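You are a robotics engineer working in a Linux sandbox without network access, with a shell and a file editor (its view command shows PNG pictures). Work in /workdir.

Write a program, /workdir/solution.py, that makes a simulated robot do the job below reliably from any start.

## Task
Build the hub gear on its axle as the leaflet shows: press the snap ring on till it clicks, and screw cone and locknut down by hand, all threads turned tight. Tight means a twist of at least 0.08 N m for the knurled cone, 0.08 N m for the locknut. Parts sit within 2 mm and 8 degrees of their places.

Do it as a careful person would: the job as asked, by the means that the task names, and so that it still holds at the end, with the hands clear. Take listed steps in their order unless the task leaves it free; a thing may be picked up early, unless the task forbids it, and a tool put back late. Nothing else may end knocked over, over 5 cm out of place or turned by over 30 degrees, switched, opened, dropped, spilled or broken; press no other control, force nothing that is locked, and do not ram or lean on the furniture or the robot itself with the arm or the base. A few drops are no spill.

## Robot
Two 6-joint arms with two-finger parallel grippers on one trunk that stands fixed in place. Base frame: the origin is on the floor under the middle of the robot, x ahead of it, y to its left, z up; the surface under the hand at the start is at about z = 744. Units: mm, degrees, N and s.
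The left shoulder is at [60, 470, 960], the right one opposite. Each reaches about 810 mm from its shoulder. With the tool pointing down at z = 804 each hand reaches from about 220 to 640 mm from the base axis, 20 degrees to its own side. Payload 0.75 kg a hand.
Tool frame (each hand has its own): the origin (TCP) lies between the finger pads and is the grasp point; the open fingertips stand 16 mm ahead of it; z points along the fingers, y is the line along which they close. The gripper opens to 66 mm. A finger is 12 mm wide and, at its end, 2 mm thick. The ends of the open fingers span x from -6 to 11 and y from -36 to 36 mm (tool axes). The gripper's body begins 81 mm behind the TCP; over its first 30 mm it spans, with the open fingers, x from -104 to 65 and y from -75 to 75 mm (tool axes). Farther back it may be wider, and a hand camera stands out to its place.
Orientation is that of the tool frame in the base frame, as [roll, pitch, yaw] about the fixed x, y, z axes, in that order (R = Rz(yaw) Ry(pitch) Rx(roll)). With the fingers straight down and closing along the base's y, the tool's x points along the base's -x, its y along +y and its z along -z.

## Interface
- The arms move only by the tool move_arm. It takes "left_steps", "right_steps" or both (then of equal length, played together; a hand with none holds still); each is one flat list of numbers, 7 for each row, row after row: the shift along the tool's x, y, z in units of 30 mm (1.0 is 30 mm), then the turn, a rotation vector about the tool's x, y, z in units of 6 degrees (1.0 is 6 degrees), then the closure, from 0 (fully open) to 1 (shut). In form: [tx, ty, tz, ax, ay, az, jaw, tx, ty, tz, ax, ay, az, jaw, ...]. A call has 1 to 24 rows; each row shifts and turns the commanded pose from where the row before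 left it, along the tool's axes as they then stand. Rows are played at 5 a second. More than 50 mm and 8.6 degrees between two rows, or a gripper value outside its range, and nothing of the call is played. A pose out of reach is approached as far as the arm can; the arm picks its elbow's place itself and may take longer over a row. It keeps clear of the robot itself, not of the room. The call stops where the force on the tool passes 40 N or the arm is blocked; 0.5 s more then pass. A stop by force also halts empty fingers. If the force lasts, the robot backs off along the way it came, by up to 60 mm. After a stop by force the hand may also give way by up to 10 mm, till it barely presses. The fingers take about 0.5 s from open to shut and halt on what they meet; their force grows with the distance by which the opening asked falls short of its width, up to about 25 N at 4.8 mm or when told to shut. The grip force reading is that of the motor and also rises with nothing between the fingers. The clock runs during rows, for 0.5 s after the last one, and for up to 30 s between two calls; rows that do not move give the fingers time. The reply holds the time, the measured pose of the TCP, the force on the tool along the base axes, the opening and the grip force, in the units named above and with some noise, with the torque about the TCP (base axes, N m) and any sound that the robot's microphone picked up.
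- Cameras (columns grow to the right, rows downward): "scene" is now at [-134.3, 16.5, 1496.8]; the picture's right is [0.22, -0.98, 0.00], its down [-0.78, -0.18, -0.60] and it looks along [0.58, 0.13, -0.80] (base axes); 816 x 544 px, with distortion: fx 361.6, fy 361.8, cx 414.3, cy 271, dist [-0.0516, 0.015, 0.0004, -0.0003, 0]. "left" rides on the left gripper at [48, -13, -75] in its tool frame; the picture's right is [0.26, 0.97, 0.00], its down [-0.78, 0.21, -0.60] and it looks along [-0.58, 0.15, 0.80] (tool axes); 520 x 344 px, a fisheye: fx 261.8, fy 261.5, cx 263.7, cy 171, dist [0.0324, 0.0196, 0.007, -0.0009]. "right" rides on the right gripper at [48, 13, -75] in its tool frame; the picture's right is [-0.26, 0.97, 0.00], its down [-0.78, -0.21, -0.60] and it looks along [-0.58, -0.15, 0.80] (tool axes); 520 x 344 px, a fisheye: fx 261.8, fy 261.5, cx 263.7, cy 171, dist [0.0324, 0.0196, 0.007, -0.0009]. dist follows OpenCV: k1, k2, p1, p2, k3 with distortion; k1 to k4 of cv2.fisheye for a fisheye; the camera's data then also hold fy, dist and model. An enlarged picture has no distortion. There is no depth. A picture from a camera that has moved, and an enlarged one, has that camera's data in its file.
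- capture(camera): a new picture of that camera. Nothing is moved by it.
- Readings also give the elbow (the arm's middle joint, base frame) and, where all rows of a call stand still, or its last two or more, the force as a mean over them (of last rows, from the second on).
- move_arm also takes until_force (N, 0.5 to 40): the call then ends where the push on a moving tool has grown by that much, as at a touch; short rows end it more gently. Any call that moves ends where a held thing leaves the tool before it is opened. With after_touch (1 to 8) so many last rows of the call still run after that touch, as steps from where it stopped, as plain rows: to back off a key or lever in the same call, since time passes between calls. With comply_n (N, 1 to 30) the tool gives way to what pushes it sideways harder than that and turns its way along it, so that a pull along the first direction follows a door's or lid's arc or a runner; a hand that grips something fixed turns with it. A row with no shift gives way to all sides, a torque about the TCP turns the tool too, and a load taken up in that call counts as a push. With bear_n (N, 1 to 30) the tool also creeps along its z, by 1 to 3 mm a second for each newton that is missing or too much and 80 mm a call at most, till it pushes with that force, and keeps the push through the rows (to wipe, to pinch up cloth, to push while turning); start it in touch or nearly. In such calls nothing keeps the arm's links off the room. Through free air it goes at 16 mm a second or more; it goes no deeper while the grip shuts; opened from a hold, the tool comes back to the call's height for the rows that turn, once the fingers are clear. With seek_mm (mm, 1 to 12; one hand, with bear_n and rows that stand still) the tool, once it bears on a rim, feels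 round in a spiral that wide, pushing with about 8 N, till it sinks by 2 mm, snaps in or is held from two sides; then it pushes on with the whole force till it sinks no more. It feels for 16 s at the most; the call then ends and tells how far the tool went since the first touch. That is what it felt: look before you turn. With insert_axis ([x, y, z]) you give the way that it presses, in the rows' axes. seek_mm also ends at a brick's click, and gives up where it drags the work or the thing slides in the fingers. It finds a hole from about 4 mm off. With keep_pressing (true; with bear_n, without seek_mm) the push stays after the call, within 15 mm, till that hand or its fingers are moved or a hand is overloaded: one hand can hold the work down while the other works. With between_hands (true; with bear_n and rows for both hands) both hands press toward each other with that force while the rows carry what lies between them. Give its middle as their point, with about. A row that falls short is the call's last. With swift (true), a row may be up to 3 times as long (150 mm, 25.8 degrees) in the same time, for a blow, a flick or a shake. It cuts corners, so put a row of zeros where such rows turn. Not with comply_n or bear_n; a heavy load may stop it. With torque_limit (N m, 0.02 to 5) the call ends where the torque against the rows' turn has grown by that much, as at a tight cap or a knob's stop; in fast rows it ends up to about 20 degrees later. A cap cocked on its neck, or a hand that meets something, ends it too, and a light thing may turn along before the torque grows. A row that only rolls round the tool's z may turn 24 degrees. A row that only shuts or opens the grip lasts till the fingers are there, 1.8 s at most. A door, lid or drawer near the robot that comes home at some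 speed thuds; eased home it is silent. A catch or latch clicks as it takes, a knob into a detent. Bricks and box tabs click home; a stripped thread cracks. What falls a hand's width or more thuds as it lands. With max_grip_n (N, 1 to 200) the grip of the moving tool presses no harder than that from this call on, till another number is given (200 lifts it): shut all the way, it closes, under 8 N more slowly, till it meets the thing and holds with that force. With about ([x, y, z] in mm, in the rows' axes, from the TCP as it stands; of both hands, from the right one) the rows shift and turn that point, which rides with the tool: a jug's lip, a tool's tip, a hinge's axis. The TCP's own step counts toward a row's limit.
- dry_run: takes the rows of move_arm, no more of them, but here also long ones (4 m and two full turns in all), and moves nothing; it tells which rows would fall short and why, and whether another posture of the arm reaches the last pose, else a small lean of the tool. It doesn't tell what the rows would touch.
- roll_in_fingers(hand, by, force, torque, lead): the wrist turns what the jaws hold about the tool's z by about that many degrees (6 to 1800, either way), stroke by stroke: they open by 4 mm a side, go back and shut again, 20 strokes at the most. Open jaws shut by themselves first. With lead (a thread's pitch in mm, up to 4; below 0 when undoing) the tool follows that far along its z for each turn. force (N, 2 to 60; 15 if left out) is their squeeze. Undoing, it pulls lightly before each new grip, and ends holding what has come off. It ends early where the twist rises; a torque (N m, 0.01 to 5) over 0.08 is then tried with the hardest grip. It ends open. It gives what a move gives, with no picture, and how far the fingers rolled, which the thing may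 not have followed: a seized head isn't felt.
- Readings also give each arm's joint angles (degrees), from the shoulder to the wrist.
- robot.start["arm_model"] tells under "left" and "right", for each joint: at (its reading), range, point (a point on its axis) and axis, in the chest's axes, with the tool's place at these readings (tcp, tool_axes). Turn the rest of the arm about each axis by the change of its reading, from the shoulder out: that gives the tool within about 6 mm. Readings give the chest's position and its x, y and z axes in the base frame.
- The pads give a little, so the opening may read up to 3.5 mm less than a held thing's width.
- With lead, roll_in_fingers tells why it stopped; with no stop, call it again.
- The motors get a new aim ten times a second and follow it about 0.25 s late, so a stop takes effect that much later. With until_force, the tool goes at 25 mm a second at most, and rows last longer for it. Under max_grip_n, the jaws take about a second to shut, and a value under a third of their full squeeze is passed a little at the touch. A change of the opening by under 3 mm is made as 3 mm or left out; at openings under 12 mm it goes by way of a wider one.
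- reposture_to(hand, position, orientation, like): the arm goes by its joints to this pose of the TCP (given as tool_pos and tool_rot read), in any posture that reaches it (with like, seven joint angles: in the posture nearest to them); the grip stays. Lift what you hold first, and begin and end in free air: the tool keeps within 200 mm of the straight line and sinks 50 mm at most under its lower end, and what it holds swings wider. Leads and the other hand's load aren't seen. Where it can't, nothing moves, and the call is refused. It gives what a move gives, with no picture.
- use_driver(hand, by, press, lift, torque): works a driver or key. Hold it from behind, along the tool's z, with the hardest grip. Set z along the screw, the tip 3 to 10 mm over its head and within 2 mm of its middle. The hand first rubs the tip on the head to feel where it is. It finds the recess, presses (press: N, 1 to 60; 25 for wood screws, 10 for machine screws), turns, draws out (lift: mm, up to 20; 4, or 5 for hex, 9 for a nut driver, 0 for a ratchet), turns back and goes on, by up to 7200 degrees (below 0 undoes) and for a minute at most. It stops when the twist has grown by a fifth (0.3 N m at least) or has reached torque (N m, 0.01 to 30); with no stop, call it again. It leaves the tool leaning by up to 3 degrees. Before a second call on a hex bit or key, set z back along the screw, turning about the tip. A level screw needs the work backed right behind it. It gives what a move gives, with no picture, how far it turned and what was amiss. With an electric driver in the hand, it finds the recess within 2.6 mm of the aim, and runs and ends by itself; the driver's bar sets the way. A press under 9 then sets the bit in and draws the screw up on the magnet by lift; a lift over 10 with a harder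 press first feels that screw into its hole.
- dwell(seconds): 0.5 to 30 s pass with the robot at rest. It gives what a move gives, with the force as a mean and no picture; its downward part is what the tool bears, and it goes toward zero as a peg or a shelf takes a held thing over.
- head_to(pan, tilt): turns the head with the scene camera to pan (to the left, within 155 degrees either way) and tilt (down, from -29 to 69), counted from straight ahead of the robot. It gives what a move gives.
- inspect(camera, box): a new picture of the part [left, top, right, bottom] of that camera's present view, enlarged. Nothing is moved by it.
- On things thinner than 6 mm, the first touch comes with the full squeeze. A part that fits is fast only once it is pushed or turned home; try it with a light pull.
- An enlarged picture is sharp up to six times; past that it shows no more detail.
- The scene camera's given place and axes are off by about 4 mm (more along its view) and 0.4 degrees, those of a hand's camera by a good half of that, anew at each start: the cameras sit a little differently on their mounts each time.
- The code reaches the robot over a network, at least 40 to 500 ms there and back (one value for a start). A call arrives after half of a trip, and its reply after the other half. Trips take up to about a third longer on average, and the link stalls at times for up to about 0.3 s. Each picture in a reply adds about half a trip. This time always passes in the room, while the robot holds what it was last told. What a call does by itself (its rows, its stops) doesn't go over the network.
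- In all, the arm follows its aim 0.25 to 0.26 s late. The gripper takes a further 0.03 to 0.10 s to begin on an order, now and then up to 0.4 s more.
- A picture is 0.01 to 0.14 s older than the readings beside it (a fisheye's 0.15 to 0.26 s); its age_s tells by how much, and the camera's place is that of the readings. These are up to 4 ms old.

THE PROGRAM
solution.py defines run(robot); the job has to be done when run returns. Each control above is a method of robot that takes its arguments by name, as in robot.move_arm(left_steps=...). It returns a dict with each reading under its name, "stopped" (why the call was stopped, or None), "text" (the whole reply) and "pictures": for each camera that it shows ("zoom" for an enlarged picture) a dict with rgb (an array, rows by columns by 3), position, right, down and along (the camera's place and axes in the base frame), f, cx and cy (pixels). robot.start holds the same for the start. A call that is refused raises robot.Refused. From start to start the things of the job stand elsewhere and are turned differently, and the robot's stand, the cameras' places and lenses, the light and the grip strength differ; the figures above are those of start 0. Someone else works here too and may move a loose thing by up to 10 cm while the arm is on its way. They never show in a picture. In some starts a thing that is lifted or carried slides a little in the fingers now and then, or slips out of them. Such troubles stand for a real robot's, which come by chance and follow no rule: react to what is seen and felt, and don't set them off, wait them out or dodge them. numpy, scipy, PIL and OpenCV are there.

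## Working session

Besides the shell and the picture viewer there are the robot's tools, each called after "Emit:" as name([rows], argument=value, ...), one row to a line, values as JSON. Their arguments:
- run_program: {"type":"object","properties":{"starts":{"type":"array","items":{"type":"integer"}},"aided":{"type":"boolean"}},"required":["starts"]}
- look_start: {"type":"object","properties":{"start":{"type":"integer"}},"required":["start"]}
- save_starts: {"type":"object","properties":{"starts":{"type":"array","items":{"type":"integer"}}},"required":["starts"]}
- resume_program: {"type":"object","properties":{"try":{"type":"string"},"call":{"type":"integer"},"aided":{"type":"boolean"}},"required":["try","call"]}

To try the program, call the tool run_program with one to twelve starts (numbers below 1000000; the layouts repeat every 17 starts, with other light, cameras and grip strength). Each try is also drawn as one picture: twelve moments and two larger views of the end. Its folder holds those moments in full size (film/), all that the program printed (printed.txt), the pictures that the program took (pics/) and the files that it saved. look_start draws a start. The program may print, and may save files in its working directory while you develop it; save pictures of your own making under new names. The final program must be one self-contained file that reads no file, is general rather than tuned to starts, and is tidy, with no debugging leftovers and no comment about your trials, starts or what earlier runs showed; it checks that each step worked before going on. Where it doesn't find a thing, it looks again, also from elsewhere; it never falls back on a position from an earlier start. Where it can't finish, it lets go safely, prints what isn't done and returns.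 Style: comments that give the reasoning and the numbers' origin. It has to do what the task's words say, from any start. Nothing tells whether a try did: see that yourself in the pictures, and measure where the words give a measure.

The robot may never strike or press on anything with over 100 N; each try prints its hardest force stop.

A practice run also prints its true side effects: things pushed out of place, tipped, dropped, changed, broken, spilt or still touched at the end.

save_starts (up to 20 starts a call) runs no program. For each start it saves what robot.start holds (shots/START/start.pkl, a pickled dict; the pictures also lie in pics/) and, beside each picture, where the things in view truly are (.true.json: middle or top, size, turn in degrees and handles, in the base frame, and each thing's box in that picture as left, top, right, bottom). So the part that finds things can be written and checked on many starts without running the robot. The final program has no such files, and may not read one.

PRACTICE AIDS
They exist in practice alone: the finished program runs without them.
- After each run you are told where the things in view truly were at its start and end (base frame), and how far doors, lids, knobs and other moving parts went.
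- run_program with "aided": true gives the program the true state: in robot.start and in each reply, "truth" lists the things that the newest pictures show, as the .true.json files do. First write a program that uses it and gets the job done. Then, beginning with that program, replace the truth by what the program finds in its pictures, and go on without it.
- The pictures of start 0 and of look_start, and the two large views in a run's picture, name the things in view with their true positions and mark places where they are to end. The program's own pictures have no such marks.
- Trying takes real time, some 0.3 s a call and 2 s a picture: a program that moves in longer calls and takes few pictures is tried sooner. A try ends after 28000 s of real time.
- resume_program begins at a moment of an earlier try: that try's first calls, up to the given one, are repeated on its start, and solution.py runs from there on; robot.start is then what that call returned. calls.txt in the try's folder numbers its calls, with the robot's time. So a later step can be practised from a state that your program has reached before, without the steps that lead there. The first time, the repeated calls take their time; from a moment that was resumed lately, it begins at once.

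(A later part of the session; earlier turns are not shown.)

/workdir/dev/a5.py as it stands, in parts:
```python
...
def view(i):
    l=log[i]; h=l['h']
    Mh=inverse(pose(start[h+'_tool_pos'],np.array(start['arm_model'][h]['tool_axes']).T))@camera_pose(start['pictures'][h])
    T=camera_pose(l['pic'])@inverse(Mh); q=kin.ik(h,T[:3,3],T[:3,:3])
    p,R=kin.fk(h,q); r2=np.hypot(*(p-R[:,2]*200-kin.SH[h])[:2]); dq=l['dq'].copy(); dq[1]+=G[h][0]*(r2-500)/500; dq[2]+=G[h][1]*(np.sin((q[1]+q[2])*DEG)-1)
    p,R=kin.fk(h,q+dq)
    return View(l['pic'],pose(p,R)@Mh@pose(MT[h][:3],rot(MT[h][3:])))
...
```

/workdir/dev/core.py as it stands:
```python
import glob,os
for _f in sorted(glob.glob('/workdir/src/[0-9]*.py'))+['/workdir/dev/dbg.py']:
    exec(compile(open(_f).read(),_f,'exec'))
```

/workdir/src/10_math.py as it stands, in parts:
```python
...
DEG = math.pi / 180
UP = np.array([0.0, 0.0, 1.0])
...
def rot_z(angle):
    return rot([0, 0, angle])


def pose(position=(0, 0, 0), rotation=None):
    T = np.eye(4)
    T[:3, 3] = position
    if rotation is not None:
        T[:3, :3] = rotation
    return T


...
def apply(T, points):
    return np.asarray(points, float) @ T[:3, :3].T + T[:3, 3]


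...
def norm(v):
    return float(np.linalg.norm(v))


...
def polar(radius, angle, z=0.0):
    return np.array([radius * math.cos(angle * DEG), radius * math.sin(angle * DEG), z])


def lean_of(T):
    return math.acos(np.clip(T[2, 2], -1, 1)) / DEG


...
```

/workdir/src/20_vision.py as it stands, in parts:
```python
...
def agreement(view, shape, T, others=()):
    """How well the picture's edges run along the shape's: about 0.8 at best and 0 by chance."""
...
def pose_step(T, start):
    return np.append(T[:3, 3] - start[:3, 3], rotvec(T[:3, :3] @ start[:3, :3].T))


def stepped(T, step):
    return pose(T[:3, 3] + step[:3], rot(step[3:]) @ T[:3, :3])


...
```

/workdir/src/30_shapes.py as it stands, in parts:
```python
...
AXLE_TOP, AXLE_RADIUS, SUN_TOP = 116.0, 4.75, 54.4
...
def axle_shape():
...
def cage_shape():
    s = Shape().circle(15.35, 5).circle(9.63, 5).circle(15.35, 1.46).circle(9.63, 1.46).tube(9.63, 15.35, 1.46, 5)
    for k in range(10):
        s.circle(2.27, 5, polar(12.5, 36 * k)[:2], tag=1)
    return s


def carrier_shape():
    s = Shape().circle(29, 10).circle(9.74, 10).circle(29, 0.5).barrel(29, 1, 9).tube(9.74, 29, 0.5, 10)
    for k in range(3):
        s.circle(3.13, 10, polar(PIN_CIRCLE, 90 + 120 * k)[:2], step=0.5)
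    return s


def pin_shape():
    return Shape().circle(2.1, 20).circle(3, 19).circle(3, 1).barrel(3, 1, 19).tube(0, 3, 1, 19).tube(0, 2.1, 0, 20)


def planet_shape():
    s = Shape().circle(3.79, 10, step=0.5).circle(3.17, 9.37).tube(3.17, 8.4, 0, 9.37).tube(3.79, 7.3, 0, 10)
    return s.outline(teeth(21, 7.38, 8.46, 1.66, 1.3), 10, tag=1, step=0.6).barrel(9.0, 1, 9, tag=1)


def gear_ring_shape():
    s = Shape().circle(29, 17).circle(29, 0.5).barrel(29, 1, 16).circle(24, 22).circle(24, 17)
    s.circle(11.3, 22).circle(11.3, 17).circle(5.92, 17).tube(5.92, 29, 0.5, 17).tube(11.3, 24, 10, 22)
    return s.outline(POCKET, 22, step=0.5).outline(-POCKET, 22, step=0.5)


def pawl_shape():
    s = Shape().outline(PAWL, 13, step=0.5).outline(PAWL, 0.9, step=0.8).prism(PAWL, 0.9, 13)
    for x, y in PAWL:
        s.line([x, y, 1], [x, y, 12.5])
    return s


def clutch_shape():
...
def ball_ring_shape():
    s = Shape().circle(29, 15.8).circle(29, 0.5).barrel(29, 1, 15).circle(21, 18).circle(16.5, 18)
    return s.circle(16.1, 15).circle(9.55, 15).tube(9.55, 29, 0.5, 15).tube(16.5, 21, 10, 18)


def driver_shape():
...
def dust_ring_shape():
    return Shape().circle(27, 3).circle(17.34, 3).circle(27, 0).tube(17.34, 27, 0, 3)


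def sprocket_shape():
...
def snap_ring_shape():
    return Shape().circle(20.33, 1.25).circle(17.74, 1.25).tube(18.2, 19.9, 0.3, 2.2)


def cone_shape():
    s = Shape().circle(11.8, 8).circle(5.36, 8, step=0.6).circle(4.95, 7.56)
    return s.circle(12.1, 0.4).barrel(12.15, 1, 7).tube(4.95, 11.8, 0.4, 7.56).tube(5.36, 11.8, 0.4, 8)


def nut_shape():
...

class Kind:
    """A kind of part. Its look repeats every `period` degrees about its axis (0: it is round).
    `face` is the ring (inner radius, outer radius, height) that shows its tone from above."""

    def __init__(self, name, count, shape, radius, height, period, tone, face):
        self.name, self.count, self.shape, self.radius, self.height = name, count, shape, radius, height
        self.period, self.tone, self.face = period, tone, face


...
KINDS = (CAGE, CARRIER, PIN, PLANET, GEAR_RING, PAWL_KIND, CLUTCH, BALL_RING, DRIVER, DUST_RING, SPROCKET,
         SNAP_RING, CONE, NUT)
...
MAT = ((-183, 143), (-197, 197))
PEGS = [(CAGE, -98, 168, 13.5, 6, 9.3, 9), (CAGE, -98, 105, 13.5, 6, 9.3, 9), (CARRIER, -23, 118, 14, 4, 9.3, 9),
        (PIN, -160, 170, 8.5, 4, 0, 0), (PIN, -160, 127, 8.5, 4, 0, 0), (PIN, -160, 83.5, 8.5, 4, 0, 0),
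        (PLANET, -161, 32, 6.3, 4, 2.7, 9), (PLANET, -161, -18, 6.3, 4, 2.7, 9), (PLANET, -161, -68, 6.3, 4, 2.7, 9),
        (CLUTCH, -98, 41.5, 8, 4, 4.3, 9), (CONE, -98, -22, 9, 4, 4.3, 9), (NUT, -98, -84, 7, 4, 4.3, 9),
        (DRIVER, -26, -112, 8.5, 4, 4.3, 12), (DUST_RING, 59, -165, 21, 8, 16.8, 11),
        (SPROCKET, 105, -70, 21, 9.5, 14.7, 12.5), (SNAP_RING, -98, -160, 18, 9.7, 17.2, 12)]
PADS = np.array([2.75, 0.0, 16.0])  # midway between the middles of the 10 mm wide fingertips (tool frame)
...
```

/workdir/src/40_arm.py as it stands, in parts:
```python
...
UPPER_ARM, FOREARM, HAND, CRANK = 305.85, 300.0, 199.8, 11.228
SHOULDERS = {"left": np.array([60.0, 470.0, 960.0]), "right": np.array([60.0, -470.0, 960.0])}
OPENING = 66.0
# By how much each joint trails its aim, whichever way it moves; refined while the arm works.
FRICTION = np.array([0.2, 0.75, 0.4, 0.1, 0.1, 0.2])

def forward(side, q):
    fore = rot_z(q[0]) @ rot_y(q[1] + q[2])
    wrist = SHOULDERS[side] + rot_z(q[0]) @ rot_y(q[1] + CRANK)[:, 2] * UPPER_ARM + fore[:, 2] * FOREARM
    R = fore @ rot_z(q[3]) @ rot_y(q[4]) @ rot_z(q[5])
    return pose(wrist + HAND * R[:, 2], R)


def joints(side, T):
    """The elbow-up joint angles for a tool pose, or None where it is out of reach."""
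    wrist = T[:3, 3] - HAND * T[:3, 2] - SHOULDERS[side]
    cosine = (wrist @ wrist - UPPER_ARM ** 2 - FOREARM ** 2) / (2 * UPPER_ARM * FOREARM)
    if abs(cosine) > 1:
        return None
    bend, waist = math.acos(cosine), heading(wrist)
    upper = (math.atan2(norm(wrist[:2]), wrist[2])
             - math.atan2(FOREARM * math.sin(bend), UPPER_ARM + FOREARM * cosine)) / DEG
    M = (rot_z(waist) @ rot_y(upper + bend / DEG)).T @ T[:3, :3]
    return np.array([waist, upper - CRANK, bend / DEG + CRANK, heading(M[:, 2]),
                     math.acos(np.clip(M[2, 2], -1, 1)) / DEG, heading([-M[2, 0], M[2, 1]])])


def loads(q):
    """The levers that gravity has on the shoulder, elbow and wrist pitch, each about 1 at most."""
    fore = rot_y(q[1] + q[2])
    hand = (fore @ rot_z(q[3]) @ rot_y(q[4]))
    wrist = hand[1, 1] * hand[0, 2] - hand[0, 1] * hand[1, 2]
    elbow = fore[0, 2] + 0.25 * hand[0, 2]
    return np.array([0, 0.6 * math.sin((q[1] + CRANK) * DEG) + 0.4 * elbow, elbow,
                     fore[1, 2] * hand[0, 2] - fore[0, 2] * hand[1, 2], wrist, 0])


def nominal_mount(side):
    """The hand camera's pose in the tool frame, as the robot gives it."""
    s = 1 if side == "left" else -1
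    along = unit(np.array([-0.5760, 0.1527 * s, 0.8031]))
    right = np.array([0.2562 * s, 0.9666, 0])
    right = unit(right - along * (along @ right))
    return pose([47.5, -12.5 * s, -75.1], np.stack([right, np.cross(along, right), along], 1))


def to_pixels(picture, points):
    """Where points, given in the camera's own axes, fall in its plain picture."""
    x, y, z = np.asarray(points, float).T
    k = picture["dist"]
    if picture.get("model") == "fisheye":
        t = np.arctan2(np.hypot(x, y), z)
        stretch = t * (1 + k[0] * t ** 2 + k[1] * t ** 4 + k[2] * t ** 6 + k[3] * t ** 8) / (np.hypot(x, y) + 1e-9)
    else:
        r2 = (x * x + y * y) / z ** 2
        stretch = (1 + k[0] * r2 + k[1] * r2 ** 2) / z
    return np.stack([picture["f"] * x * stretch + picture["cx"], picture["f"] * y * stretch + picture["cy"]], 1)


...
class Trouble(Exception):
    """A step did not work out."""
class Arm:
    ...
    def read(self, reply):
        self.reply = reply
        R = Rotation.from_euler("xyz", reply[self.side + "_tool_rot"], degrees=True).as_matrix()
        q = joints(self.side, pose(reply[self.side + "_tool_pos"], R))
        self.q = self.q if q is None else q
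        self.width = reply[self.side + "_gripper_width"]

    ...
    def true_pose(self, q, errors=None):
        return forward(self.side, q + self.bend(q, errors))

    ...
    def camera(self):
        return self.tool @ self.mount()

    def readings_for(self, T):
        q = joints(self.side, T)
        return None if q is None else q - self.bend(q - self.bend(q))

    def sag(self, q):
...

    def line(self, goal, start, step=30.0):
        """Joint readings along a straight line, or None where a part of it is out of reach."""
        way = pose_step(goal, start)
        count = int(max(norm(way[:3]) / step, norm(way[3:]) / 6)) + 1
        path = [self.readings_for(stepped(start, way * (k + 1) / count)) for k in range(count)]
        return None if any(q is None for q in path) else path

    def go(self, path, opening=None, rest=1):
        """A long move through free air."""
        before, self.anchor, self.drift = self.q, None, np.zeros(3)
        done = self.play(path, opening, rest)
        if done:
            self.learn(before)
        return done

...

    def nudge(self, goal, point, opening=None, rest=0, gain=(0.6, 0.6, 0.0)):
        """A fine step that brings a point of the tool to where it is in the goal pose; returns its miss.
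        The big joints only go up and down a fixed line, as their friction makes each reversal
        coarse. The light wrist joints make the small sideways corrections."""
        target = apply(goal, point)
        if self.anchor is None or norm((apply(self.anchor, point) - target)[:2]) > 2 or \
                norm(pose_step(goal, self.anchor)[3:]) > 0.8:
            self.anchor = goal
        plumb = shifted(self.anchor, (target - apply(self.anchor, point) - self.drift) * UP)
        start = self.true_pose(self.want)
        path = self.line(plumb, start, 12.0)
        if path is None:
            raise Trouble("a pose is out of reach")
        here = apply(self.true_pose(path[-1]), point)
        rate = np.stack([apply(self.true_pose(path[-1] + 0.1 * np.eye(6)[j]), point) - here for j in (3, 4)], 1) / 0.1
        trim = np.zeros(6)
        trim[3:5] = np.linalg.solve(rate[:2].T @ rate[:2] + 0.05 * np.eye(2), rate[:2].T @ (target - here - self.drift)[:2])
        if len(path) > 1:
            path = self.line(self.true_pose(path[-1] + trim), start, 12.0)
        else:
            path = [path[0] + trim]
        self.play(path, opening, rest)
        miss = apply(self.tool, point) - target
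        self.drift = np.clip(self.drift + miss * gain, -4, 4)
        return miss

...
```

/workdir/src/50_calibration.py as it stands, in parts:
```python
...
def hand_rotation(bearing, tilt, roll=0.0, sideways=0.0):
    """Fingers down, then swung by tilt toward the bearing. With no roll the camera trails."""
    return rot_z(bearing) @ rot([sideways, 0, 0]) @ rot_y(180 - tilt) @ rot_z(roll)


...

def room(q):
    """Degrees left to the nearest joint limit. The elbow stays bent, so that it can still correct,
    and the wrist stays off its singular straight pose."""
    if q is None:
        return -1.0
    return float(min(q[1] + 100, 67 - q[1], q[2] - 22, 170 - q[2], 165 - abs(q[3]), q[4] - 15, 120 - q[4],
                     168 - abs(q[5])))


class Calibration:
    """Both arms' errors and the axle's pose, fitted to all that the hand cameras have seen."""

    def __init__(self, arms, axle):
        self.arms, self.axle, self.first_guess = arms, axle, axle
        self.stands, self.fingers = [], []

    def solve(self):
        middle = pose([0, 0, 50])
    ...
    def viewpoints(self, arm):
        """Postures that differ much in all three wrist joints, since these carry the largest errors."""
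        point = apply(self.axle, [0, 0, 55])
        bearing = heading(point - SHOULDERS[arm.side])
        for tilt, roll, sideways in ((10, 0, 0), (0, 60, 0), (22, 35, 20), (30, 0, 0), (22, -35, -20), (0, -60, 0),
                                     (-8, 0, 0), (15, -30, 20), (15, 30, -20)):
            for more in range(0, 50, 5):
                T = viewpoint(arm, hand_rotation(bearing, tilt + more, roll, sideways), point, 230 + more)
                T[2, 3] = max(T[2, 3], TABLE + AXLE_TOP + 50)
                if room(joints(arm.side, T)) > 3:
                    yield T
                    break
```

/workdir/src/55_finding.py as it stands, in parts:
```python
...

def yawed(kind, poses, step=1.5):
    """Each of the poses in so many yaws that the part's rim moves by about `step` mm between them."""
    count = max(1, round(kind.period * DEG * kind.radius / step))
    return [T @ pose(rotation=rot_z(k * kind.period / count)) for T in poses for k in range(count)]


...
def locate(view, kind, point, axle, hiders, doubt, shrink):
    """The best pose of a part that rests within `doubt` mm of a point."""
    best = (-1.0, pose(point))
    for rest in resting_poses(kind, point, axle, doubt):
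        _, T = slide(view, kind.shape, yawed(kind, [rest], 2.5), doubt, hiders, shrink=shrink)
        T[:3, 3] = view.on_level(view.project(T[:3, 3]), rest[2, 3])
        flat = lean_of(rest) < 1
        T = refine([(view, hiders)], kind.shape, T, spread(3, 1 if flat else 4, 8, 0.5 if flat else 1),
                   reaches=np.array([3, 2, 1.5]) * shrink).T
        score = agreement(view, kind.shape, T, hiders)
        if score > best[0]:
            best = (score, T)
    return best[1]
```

```bash
cd /workdir; python3 - <<'E'
s=open('src/40_arm.py').read()
a=s.index('def joints('); b=s.index('def loads(')
s=s[:a]+'''def joints(side, T):
    """The elbow-up joint angles for one tool pose or many; NaN where it is out of reach."""
    x, y, z = np.moveaxis(T[..., :3, 3] - HAND * T[..., :3, 2] - SHOULDERS[side], -1, 0)
    cosine = (x * x + y * y + z * z - UPPER_ARM ** 2 - FOREARM ** 2) / (2 * UPPER_ARM * FOREARM)
    bend, waist = np.arccos(np.where(np.abs(cosine) > 1, np.nan, cosine)), np.arctan2(y, x)
    upper = np.arctan2(np.hypot(x, y), z) - np.arctan2(FOREARM * np.sin(bend), UPPER_ARM + FOREARM * cosine)
    cw, sw, cp, sp = (f(a)[..., None] for a in (waist, upper + bend) for f in (np.cos, np.sin))
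    out, across, up = cw * T[..., 0, :3] + sw * T[..., 1, :3], cw * T[..., 1, :3] - sw * T[..., 0, :3], T[..., 2, :3]
    down, along = cp * out - sp * up, sp * out + cp * up  # the tool's axes as the forearm sees them
    return np.stack([waist, upper - CRANK * DEG, bend + CRANK * DEG, np.arctan2(across[..., 2], down[..., 2]),
                     np.arccos(np.clip(along[..., 2], -1, 1)), np.arctan2(along[..., 1], -along[..., 0])], -1) / DEG


def room(q):
    """Degrees left to the nearest joint limit. The elbow stays bent, so that it can still correct,
    and the wrist stays off its singular straight pose."""
    low, high = np.array([-170, -100, 22, -165, 15, -168]), np.array([170, 67, 170, 165, 120, 168])
    return np.nan_to_num(np.minimum(q - low, high - q).min(-1), nan=-1.0)


'''+s[b:]
a=s.index('def nominal_mount('); b=s.index('def to_pixels(')
s=s[:a]+s[b:]
s=s.replace("self.q = self.q if q is None else q","self.q = self.q if np.isnan(q).any() else q")
s=s.replace("        return None if q is None else q - self.bend(q - self.bend(q))\n","        return q - self.bend(q - self.bend(q))\n")
a=s.index('    def line('); b=s.index('    def go(')
s=s[:a]+'''    def room(self, T):
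        return room(joints(self.side, T))

    @property
    def wanted(self):
        return self.true_pose(self.want)

    def line(self, goal, start=None, step=30.0):
        """Joint readings along a straight line."""
        start = self.wanted if start is None else start
        way = pose_step(goal, start)
        count = int(max(norm(way[:3]) / step, norm(way[3:]) / 6)) + 1
        path = [self.readings_for(stepped(start, way * (k + 1) / count)) for k in range(count)]
        if np.isnan(path).any():
            raise Trouble("a pose is out of reach")
        return path

'''+s[b:]
s=s.replace('''        start = self.true_pose(self.want)
        path = self.line(plumb, start, 12.0)
        if path is None:
            raise Trouble("a pose is out of reach")
''','''        path = self.line(plumb, step=12.0)
''').replace("path = self.line(self.true_pose(path[-1] + trim), start, 12.0)","path = self.line(self.true_pose(path[-1] + trim), step=12.0)")
s=s.replace("gain=(0.6, 0.6, 0.0)","gain=(0.45, 0.45, 0.0)").replace("FRICTION = np.array([0.2, 0.75, 0.4, 0.1, 0.1, 0.2])","FRICTION = np.array([0.2, 0.75, 0.4, 0.06, 0.06, 0.2])")
open('src/40_arm.py','w').write(s)
s=open('src/50_calibration.py').read()
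a=s.index('def room('); b=s.index('class Calibration')
s=s[:a]+s[b:]
s=s.replace("room(joints(arm.side, T)) > 3","arm.room(T) > 3")
open('src/50_calibration.py','w').write(s)

s=open('src/30_shapes.py').read()
a=s.index('class Kind:'); b=s.index('KINDS = ')
s=s[:a]+'''def all_round(width, count=60, first=0.0):
    """Grips on a part: the hand's bearing in the part's frame, the width, and the point gripped."""
    return [(first + k * 360 / count, width, (0, 0)) for k in range(count)]


class Kind:
    """A kind of part.
    period: its look repeats every so many degrees about its axis (0: it is round).
    turn: it may be built in turned by any multiple of this.
    face: the ring (inner radius, outer radius, height) that shows its tone from above.
    tip: how high over its underside the fingers end when they hold it.
    posts: upright cylinders (x, y, radius, top) that hold it, for keeping clear of it."""

    def __init__(self, name, count, shape, radius, height, period, turn, tone, face, tip, grips, posts=None):
        self.name, self.count, self.shape, self.radius, self.height = name, count, shape, radius, height
        self.period, self.turn, self.tone, self.face, self.tip, self.grips = period, turn, tone, face, tip, grips
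        self.posts = np.array(posts or [(0, 0, radius, height)], float)


AXLE = axle_shape()
CAGE = Kind("ball cage", 2, cage_shape(), 15.4, 6, 36, 36, "brass", (10, 15, 5), 2.2, all_round(30.7))
CARRIER = Kind("planet carrier", 1, carrier_shape(), 29, 10, 120, 120, "black", (11, 28, 10), 3.5, all_round(58))
PIN = Kind("planet pin", 3, pin_shape(), 3, 20, 0, 6, "steel", (0, 2.6, 20), 13.5, all_round(6))
PLANET = Kind("planet gear", 3, planet_shape(), 9.1, 10, 360 / 21, 6, "steel", (4, 8, 10), 4, all_round(17))
GEAR_RING = Kind("gear ring", 1, gear_ring_shape(), 29, 22, 180, 180, "blue", (12, 28, 19), 9, all_round(58),
                 [(0, 0, 29, 17), (0, 0, 24, 22)])
# A pawl is held by its ends or, only to be laid elsewhere, by its sides.
PAWL_KIND = Kind("pawl", 2, pawl_shape(), 8.2, 13, 360, 360, "black", (0, 4, 8), 8.5,
                 [(0, 6.5, (-3, -0.1)), (90, 14.85, (0, -1.3)), (180, 6.5, (-3, -0.1)), (270, 14.85, (0, -1.3))],
                 [(-4.3, -0.1, 3.7, 13), (0, -0.8, 3.2, 13), (5, -1.7, 3, 13)])
CLUTCH = Kind("bronze clutch", 1, clutch_shape(), 11, 12, 90, 90, "bronze", (5.5, 10.5, 10), 5.5, all_round(22))
BALL_RING = Kind("ball ring", 1, ball_ring_shape(), 29, 18, 0, 6, "steel", (11, 28, 16), 8, all_round(58),
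                 [(0, 0, 29, 16), (0, 0, 21, 18)])
DRIVER = Kind("sprocket driver", 1, driver_shape(), 21, 22, 120, 120, "steel", (6, 17, 21), 15, all_round(34.4),
              [(0, 0, 21, 12), (0, 0, 17.2, 22)])
DUST_RING = Kind("dust ring", 1, dust_ring_shape(), 27, 3, 0, 6, "black", (18, 26.5, 3), 0, all_round(54))
# With 13 teeth, each finger meets a tooth only where the grip lies a quarter of a pitch off one.
SPROCKET = Kind("three-lug sprocket", 1, sprocket_shape(), 28.8, 3, 360, 360, "steel", (17.5, 24, 3), 0,
                all_round(57.4, 26, 90 + 90 / 13))
SNAP_RING = Kind("snap ring", 1, snap_ring_shape(), 20.3, 2.5, 0, 360, "brass", (17.8, 20.2, 2), -0.5, all_round(40.6))
CONE = Kind("knurled cone", 1, cone_shape(), 12.2, 8, 0, 6, "blue", (5.5, 11.8, 8), 2.5, all_round(24.3))
NUT = Kind("locknut", 1, nut_shape(), 9.8, 8, 60, 60, "steel", (5.7, 8.8, 8), 2.5, all_round(17, 6))
'''+s[b:]
open('src/30_shapes.py','w').write(s)

s=open('src/55_finding.py').read()
s=s.replace('''        score = agreement(view, kind.shape, T, hiders)
        if score > best[0]:
            best = (score, T)
    return best[1]
''','''        score = agreement(view, kind.shape, T, hiders) - 0.2 * (not can_rest(kind, T, axle))
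        if score > best[0]:
            best = (score, T)
    return best[1]
''').replace('''def yawed(''','''def can_rest(kind, T, axle):
    """A part that lies level is either centred on its peg or clear of all pegs."""
    on_peg, through_peg = False, False
    for owner, x, y, radius, seat, _, _ in PEGS:
        way = T[:3, 3] - apply(axle, [x, y, 0])
        on_peg |= owner is kind and norm(way[:2]) < 4
        through_peg |= norm(way[:2]) < radius + 0.4 * kind.radius
    return lean_of(T) > 4 or (on_peg if T[2, 3] > axle[2, 3] + 2.5 else not through_peg)


def yawed(''')
open('src/55_finding.py','w').write(s)
E
cat > src/60_bench.py <<'E'
# ---------------------------------------------------------------------------------------------
# The bench as it is known, and the choice of grips that keep the hand clear of all that is on it.
# ---------------------------------------------------------------------------------------------

TILTS = np.array([-20, -10, -4, 2, 8, 14, 20, 26, 32, 38, 45])
PLATFORM = (180, 838)  # the front edge (x) and top (z) of the plate that the arms stand on
AXLE_POSTS = [(0, 0, 44, 5), (0, 0, 22.6, 24), (0, 0, 13.1, 25.5), (0, 0, 9.4, 44), (0, 0, 9.1, SUN_TOP),
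              (0, 0, AXLE_RADIUS, AXLE_TOP)]


def hand_points(width):
    """Points on the outside of the hand at this opening (tool frame), from its outlines in pictures."""
    points = []
    levels = np.array([(-74, -23, 23, 8, 28), (-48, -27, 33, 6.6, 28), (-30, -19, 23, 4.4, 24), (0, -9, 12.5, 1.2, 10),
                       (16.2, -2.3, 7.7, -0.4, 1.4)])
    for z in (16.2, 14, 11, 8, 4, 0, -5, -10, -16, -23, -30, -39, -48, -60, -72):
        x0, x1, inner, outer = (np.interp(z, levels[:, 0], levels[:, k]) for k in range(1, 5))
        for y in (inner, outer):
            points += [(x, side * (width / 2 + y), z) for x in np.linspace(x0, x1, int((x1 - x0) / 6) + 3) for side in (-1, 1)]
    for xs, ys, z in (((-22, 22), (-77, 77), -75), ((40, 65), (-24, 24), -65), ((65, 65), (-24, 24), -90),
                      ((-110, -45), (-25, 25), -90), ((-110, -110), (-25, 25), -130)):
        points += [(x, y, z) for x in np.arange(xs[0], xs[1] + 1, 11) for y in np.arange(ys[0], ys[1] + 1, 9.6)]
    return np.array(points)


def opening_for(width, gap=5.0):
    """Below 12 mm the jaws would go by way of a wider opening anyway."""
    return float(np.clip(width + 2 * gap, 14, OPENING))


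def grip_pose(kind, grip, tilt):
    """The tool's pose in the part's frame. A tilted finger is put on with its lower corner."""
    bearing, _, point = grip
    R = hand_rotation(bearing, tilt)
    return pose([*point, kind.tip] - R @ (PADS + [np.clip(tilt / 10, -2.5, 2.5), 0, 0]), R)


class Part:
    def __init__(self, kind):
        self.kind, self.T, self.built = kind, None, False


class Bench:
    def __init__(self, axle):
        self.axle = axle
        self.parts = [Part(kind) for kind in KINDS for _ in range(kind.count)]

    def known(self, but=None):
        return [p for p in self.parts if p.T is not None and p is not but]

    def hiders(self, view, point, radius, but=None):
        """The things that may stand between a camera and what lies within a radius of a point."""
        eye = view.camera[:3, 3]

        def near(middle, size):
            t = np.clip((middle - eye) @ (point - eye) / norm(point - eye) ** 2, 0, 1)
            return norm(eye + t * (point - eye) - middle) < size + radius

        things = [(p.kind.shape, p.T, 0.3) for p in self.known(but) if near(p.T[:3, 3], p.kind.radius + p.kind.height)]
        return things + [(AXLE, self.axle, 0.3)] * bool(near(apply(self.axle, [0, 0, 50]), 75))

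    def posts(self, but=None):
        rows = [(*apply(self.axle, [x, y, 0])[:2], r, self.axle[2, 3] + top) for x, y, r, top in AXLE_POSTS]
        for _, x, y, radius, seat, stub, top in PEGS:
            at = apply(self.axle, [x, y, 0])
            rows += [(*at[:2], radius, at[2] + seat), (*at[:2], stub, at[2] + top)]
        for p in self.known(but):
            slope = math.sin(lean_of(p.T) * DEG)
            for x, y, r, top in p.kind.posts:
                at = apply(p.T, [x, y, top / 2])
                rows.append((*at[:2], r + top / 2 * slope + 1.5 * (not p.built), at[2] + top / 2 + r * slope))
        return np.array(rows)

    def clearance(self, points, but=None):
        """For each set of points, its least distance from anything. Grazing a top does less harm than
        running into a side, and heights are known well, so a mm above a top counts as three."""
        points = np.asarray(points, np.float32)
        local = (points - self.axle[:3, 3]) @ self.axle[:3, :3]
        x, y, z = np.moveaxis(local, -1, 0)
        least = 2 * z + 1
        least = np.minimum(least, (165 + 0.55 * z - x) / 1.15)  # the leaflets lean back by 30 degrees
        least = np.minimum(least, np.maximum(y - MAT[1][0] + 30, z - 25))  # the other kit, to the right
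        least = np.minimum(least, np.maximum(points[..., 0] - PLATFORM[0], points[..., 2] - PLATFORM[1]))
        low, high = points.reshape(-1, 3).min(0) - 10, points.reshape(-1, 3).max(0) + 10
        for px, py, r, top in self.posts(but):
            if low[0] - r < px < high[0] + r and low[1] - r < py < high[1] + r and top > low[2]:
                near = points[..., 2] < top + 5
                p = points[near]
                least[near] = np.minimum(least[near], np.maximum(np.hypot(p[:, 0] - px, p[:, 1] - py) - r, 2 * (p[:, 2] - top) + 1))
        return least.min(-1)

    def grip_costs(self, arms, part, T, rise, lifts=(0,), gap=5.0):
        """How bad each (arm, grip, tilt) is for a part that stands at T, and by how much the part
        has to stay above T for it. The hand has to be able to rise straight up from there."""
        kind = part.kind
        tools = T @ np.array([[grip_pose(kind, grip, tilt) for tilt in TILTS] for grip in kind.grips])
        risen = tools + pose([0, 0, rise]) - np.eye(4)
        rooms = np.array([np.minimum(arm.room(tools), arm.room(risen)) for arm in arms])
        cost, lift = np.full(tools.shape[:2], np.inf), np.zeros(tools.shape[:2])
        widths = np.array([grip[1] for grip in kind.grips])[:, None]
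        for width in np.unique(widths):
            use = (rooms.max(0) > 0) & (widths == width)
            if not use.any():
                continue
            hand = np.vstack([hand_points(width), hand_points(opening_for(width, gap))[:140]])
            cloud = hand @ np.swapaxes(tools[use][:, :3, :3], 1, 2) + tools[use][:, None, :3, 3]
            for height in lifts:
                clear = self.clearance(cloud + height * UP, part)
                new = np.where(clear > 1, 5 / np.clip(clear, 1, 10) + 0.25 * height, np.inf)
                lift[use] = np.where(new < cost[use], height, lift[use])
                cost[use] = np.minimum(new, cost[use])
        return np.where(rooms > 0, cost + 8 / (np.clip(rooms, 0, 30) + 3) + ((TILTS - 2) / 30) ** 2, np.inf), lift


E
cat > dev/b6.py <<'E'
exec(open('/workdir/dev/core.py').read())
for side in SHOULDERS:
    q=np.array([20,10,80,30,70,-100.]); print(joints(side,forward(side,q)))
print(len(hand_points(10)))
class FA:
    def __init__(s,side): s.side=side
    def room(s,T): return room(joints(s.side,T))
arms=[FA('left'),FA('right')]
for ax in ((383,70),(483,-30),(533,-130),(483,-80),(433,-30)):
    b=Bench(pose([*ax,744.])); P={k:[p for p in b.parts if p.kind is k] for k in KINDS}
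    def at(x,y,z,yaw=-90): return b.axle@pose([x,y,z],rot_z(yaw))
    def test(p,T,lifts,mouth):
        t0=time.time(); c,l=b.grip_costs(arms,p,T,mouth,lifts,3); i=np.unravel_index(c.argmin(),c.shape)
        print(f'  {p.kind.name:18s} n={np.isfinite(c).sum():4d} best {c[i]:.1f} {arms[i[0]].side} b={p.kind.grips[i[1]][0]-90:.0f} t={TILTS[i[2]]} lift={l[i[1:]]} tilts {TILTS[np.isfinite(c).any((0,1))]} {time.time()-t0:.2f}s')
        p.T=T; p.built=True
    print(ax)
    test(P[CAGE][0],at(0,0,25.5),(0,2,4,7),102); test(P[CARRIER][0],at(0,0,31.5),(0,2),96)
    for k in range(3): test(P[PIN][k],at(*polar(16.9,120*k)[:2],33),(0,2,4),40)
    for k in range(3): test(P[PLANET][k],at(*polar(16.9,120*k)[:2],41.5),(0,2,4,7),40)
    test(P[GEAR_RING][0],at(0,0,41.5),(0,),85)
    for k in range(2): test(P[PAWL_KIND][k],at(17.45*(1-2*k),0,56,-90+180*k),(0,2),40)
E
python3 dev/b6.py
```

```text
[  20.   10.   80.   30.   70. -100.]
[  20.   10.   80.   30.   70. -100.]
615
(383, 70)
  ball cage          n= 676 best 1.4 left b=-54 t=2 lift=0.0 tilts [-20 -10  -4   2   8  14  20  26  32  38  45] 0.47s
  planet carrier     n= 680 best 0.8 left b=-54 t=2 lift=0.0 tilts [-20 -10  -4   2   8  14  20  26  32  38  45] 0.24s
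  planet pin         n=  25 best 3.3 left b=0 t=-4 lift=0.0 tilts [-20 -10  -4   2   8  14  20  26  32  38  45] 0.28s
  planet pin         n=  29 best 4.1 left b=-60 t=8 lift=4.0 tilts [-20 -10   2   8  14  20  26  32  38  45] 0.31s
  planet pin         n=  66 best 3.2 left b=240 t=-4 lift=0.0 tilts [-20 -10  -4   2   8  14  20  26  32  38  45] 0.30s
  planet gear        n= 160 best 1.6 left b=0 t=2 lift=0.0 tilts [-20 -10  -4   2   8  14  20  26  32  38  45] 0.40s
  planet gear        n= 136 best 1.7 left b=-60 t=8 lift=0.0 tilts [-20 -10  -4   2   8  14  20  26  32  38  45] 0.41s
  planet gear        n= 252 best 1.6 left b=240 t=2 lift=0.0 tilts [-20 -10  -4   2   8  14  20  26  32  38  45] 0.49s
  gear ring          n= 683 best 1.2 left b=0 t=8 lift=0.0 tilts [-20 -10  -4   2   8  14  20  26  32  38  45] 0.15s
  pawl               n=  23 best 1.7 left b=0 t=-4 lift=2.0 tilts [-20 -10  -4   2   8  14  20  26  32  38  45] 0.02s
  pawl               n=  27 best 1.6 left b=0 t=-4 lift=2.0 tilts [-20 -10  -4   2   8  14  20  26  32  38  45] 0.02s
(483, -30)
  ball cage          n= 262 best 2.1 right b=48 t=14 lift=2.0 tilts [-20 -10   8  14  20  26  32  38  45] 0.18s
  planet carrier     n= 264 best 1.2 right b=48 t=14 lift=0.0 tilts [-20 -10   8  14  20  26  32  38  45] 0.12s
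  planet pin         n=   0 best inf left b=-90 t=-20 lift=0.0 tilts [] 0.13s
  planet pin         n=  36 best 4.5 left b=-60 t=32 lift=0.0 tilts [-20  14  20  26  32  38  45] 0.16s
  planet pin         n=  34 best 4.1 right b=240 t=-10 lift=0.0 tilts [-20 -10  -4   2   8  14  20  26  32  38  45] 0.21s
  planet gear        n=  47 best 2.8 right b=0 t=14 lift=0.0 tilts [-20 -10  14  20  26  32  38  45] 0.19s
  planet gear        n= 114 best 2.2 left b=-60 t=20 lift=0.0 tilts [-20 -10  14  20  26  32  38  45] 0.23s
  planet gear        n= 101 best 1.9 right b=60 t=14 lift=0.0 tilts [-20 -10  -4   2   8  14  20  26  32  38  45] 0.30s
  gear ring          n= 266 best 1.6 right b=60 t=14 lift=0.0 tilts [-20 -10   8  14  20  26  32  38  45] 0.08s
  pawl               n=  10 best 2.6 right b=0 t=20 lift=2.0 tilts [-20 -10  14  20  26  32  38  45] 0.01s
  pawl               n=  14 best 2.1 right b=180 t=8 lift=2.0 tilts [-20 -10  -4   8  14  20  26  32  38  45] 0.02s
(533, -130)
  ball cage          n= 354 best 1.7 right b=192 t=-4 lift=0.0 tilts [-20 -10  -4   2   8  14  20  26  32  38  45] 0.26s
  planet carrier     n= 356 best 1.0 right b=36 t=8 lift=0.0 tilts [-20 -10  -4   2   8  14  20  26  32  38  45] 0.16s
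  planet pin         n=   1 best 5.9 right b=0 t=2 lift=2.0 tilts [2] 0.17s
  planet pin         n=  22 best 3.8 right b=120 t=-4 lift=0.0 tilts [-20 -10  -4   2   8  14  20  38  45] 0.21s
  planet pin         n=  36 best 3.4 right b=240 t=-4 lift=0.0 tilts [-20 -10  -4   2   8  14  20  26  32  38  45] 0.25s
  planet gear        n=  57 best 2.0 right b=0 t=8 lift=0.0 tilts [-20 -10  -4   2   8  14  20  26  32  38  45] 0.23s
  planet gear        n= 118 best 2.1 right b=120 t=2 lift=0.0 tilts [-20 -10  -4   2   8  14  20  26  32  38  45] 0.28s
  planet gear        n= 120 best 1.7 right b=240 t=-10 lift=0.0 tilts [-20 -10  -4   2   8  14  20  26  32  38  45] 0.37s
  gear ring          n= 353 best 1.4 right b=0 t=8 lift=0.0 tilts [-20 -10  -4   2   8  14  20  26  32  38  45] 0.11s
  pawl               n=  11 best 2.1 right b=0 t=8 lift=2.0 tilts [-20 -10  -4   2   8  14  20  26  32  38  45] 0.02s
  pawl               n=  14 best 1.8 right b=0 t=-4 lift=2.0 tilts [-20 -10  -4   2   8  14  20  26  32  38  45] 0.02s
(483, -80)
  ball cage          n= 416 best 1.7 right b=42 t=2 lift=0.0 tilts [-20 -10  -4   2   8  14  20  26  32  38  45] 0.31s
  planet carrier     n= 417 best 1.0 right b=42 t=8 lift=0.0 tilts [-20 -10  -4   2   8  14  20  26  32  38  45] 0.17s
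  planet pin         n=   2 best 5.5 right b=0 t=2 lift=2.0 tilts [2] 0.20s
  planet pin         n=  48 best 3.7 right b=120 t=-4 lift=0.0 tilts [-20 -10  -4   2   8  14  20  26  32  38  45] 0.24s
  planet pin         n=  36 best 3.7 right b=240 t=-10 lift=0.0 tilts [-20 -10  -4   2   8  14  20  26  32  38  45] 0.27s
  planet gear        n=  65 best 1.9 right b=0 t=8 lift=0.0 tilts [-20 -10  -4   2   8  14  20  26  32  38  45] 0.31s
  planet gear        n= 168 best 1.9 right b=120 t=2 lift=0.0 tilts [-20 -10  -4   2   8  14  20  26  32  38  45] 0.35s
  planet gear        n= 117 best 1.8 right b=60 t=14 lift=0.0 tilts [-20 -10  -4   2   8  14  20  26  32  38  45] 0.40s
  gear ring          n= 415 best 1.4 right b=0 t=8 lift=0.0 tilts [-20 -10  -4   2   8  14  20  26  32  38  45] 0.12s
  pawl               n=  12 best 2.1 right b=0 t=8 lift=2.0 tilts [-20 -10  -4   2   8  14  20  26  32  38  45] 0.02s
  pawl               n=  15 best 1.8 right b=0 t=-4 lift=2.0 tilts [-20 -10  -4   2   8  14  20  26  32  38  45] 0.02s
(433, -30)
  ball cage          n= 521 best 1.7 right b=48 t=2 lift=0.0 tilts [-20 -10  -4   2   8  14  20  26  32  38  45] 0.36s
  planet carrier     n= 520 best 1.0 right b=48 t=8 lift=0.0 tilts [-20 -10  -4   2   8  14  20  26  32  38  45] 0.19s
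  planet pin         n=   2 best 5.5 right b=0 t=2 lift=2.0 tilts [2] 0.22s
  planet pin         n=  43 best 3.9 right b=120 t=-4 lift=0.0 tilts [-20 -10  -4   2   8  14  20  26  32  38  45] 0.28s
  planet pin         n=  32 best 4.2 right b=60 t=8 lift=4.0 tilts [-20 -10   2   8  14  20  26  32  38  45] 0.29s
  planet gear        n=  91 best 1.9 right b=0 t=8 lift=0.0 tilts [-20 -10  -4   2   8  14  20  26  32  38  45] 0.32s
  planet gear        n= 201 best 1.9 left b=-60 t=14 lift=0.0 tilts [-20 -10  -4   2   8  14  20  26  32  38  45] 0.39s
  planet gear        n= 125 best 1.8 right b=60 t=14 lift=0.0 tilts [-20 -10  -4   2   8  14  20  26  32  38  45] 0.44s
  gear ring          n= 515 best 1.4 right b=0 t=8 lift=0.0 tilts [-20 -10  -4   2   8  14  20  26  32  38  45] 0.12s
  pawl               n=  18 best 2.1 right b=0 t=8 lift=2.0 tilts [-20 -10  -4   2   8  14  20  26  32  38  45] 0.02s
  pawl               n=  23 best 1.8 right b=0 t=-4 lift=2.0 tilts [-20 -10  -4   2   8  14  20  26  32  38  45] 0.02s
```

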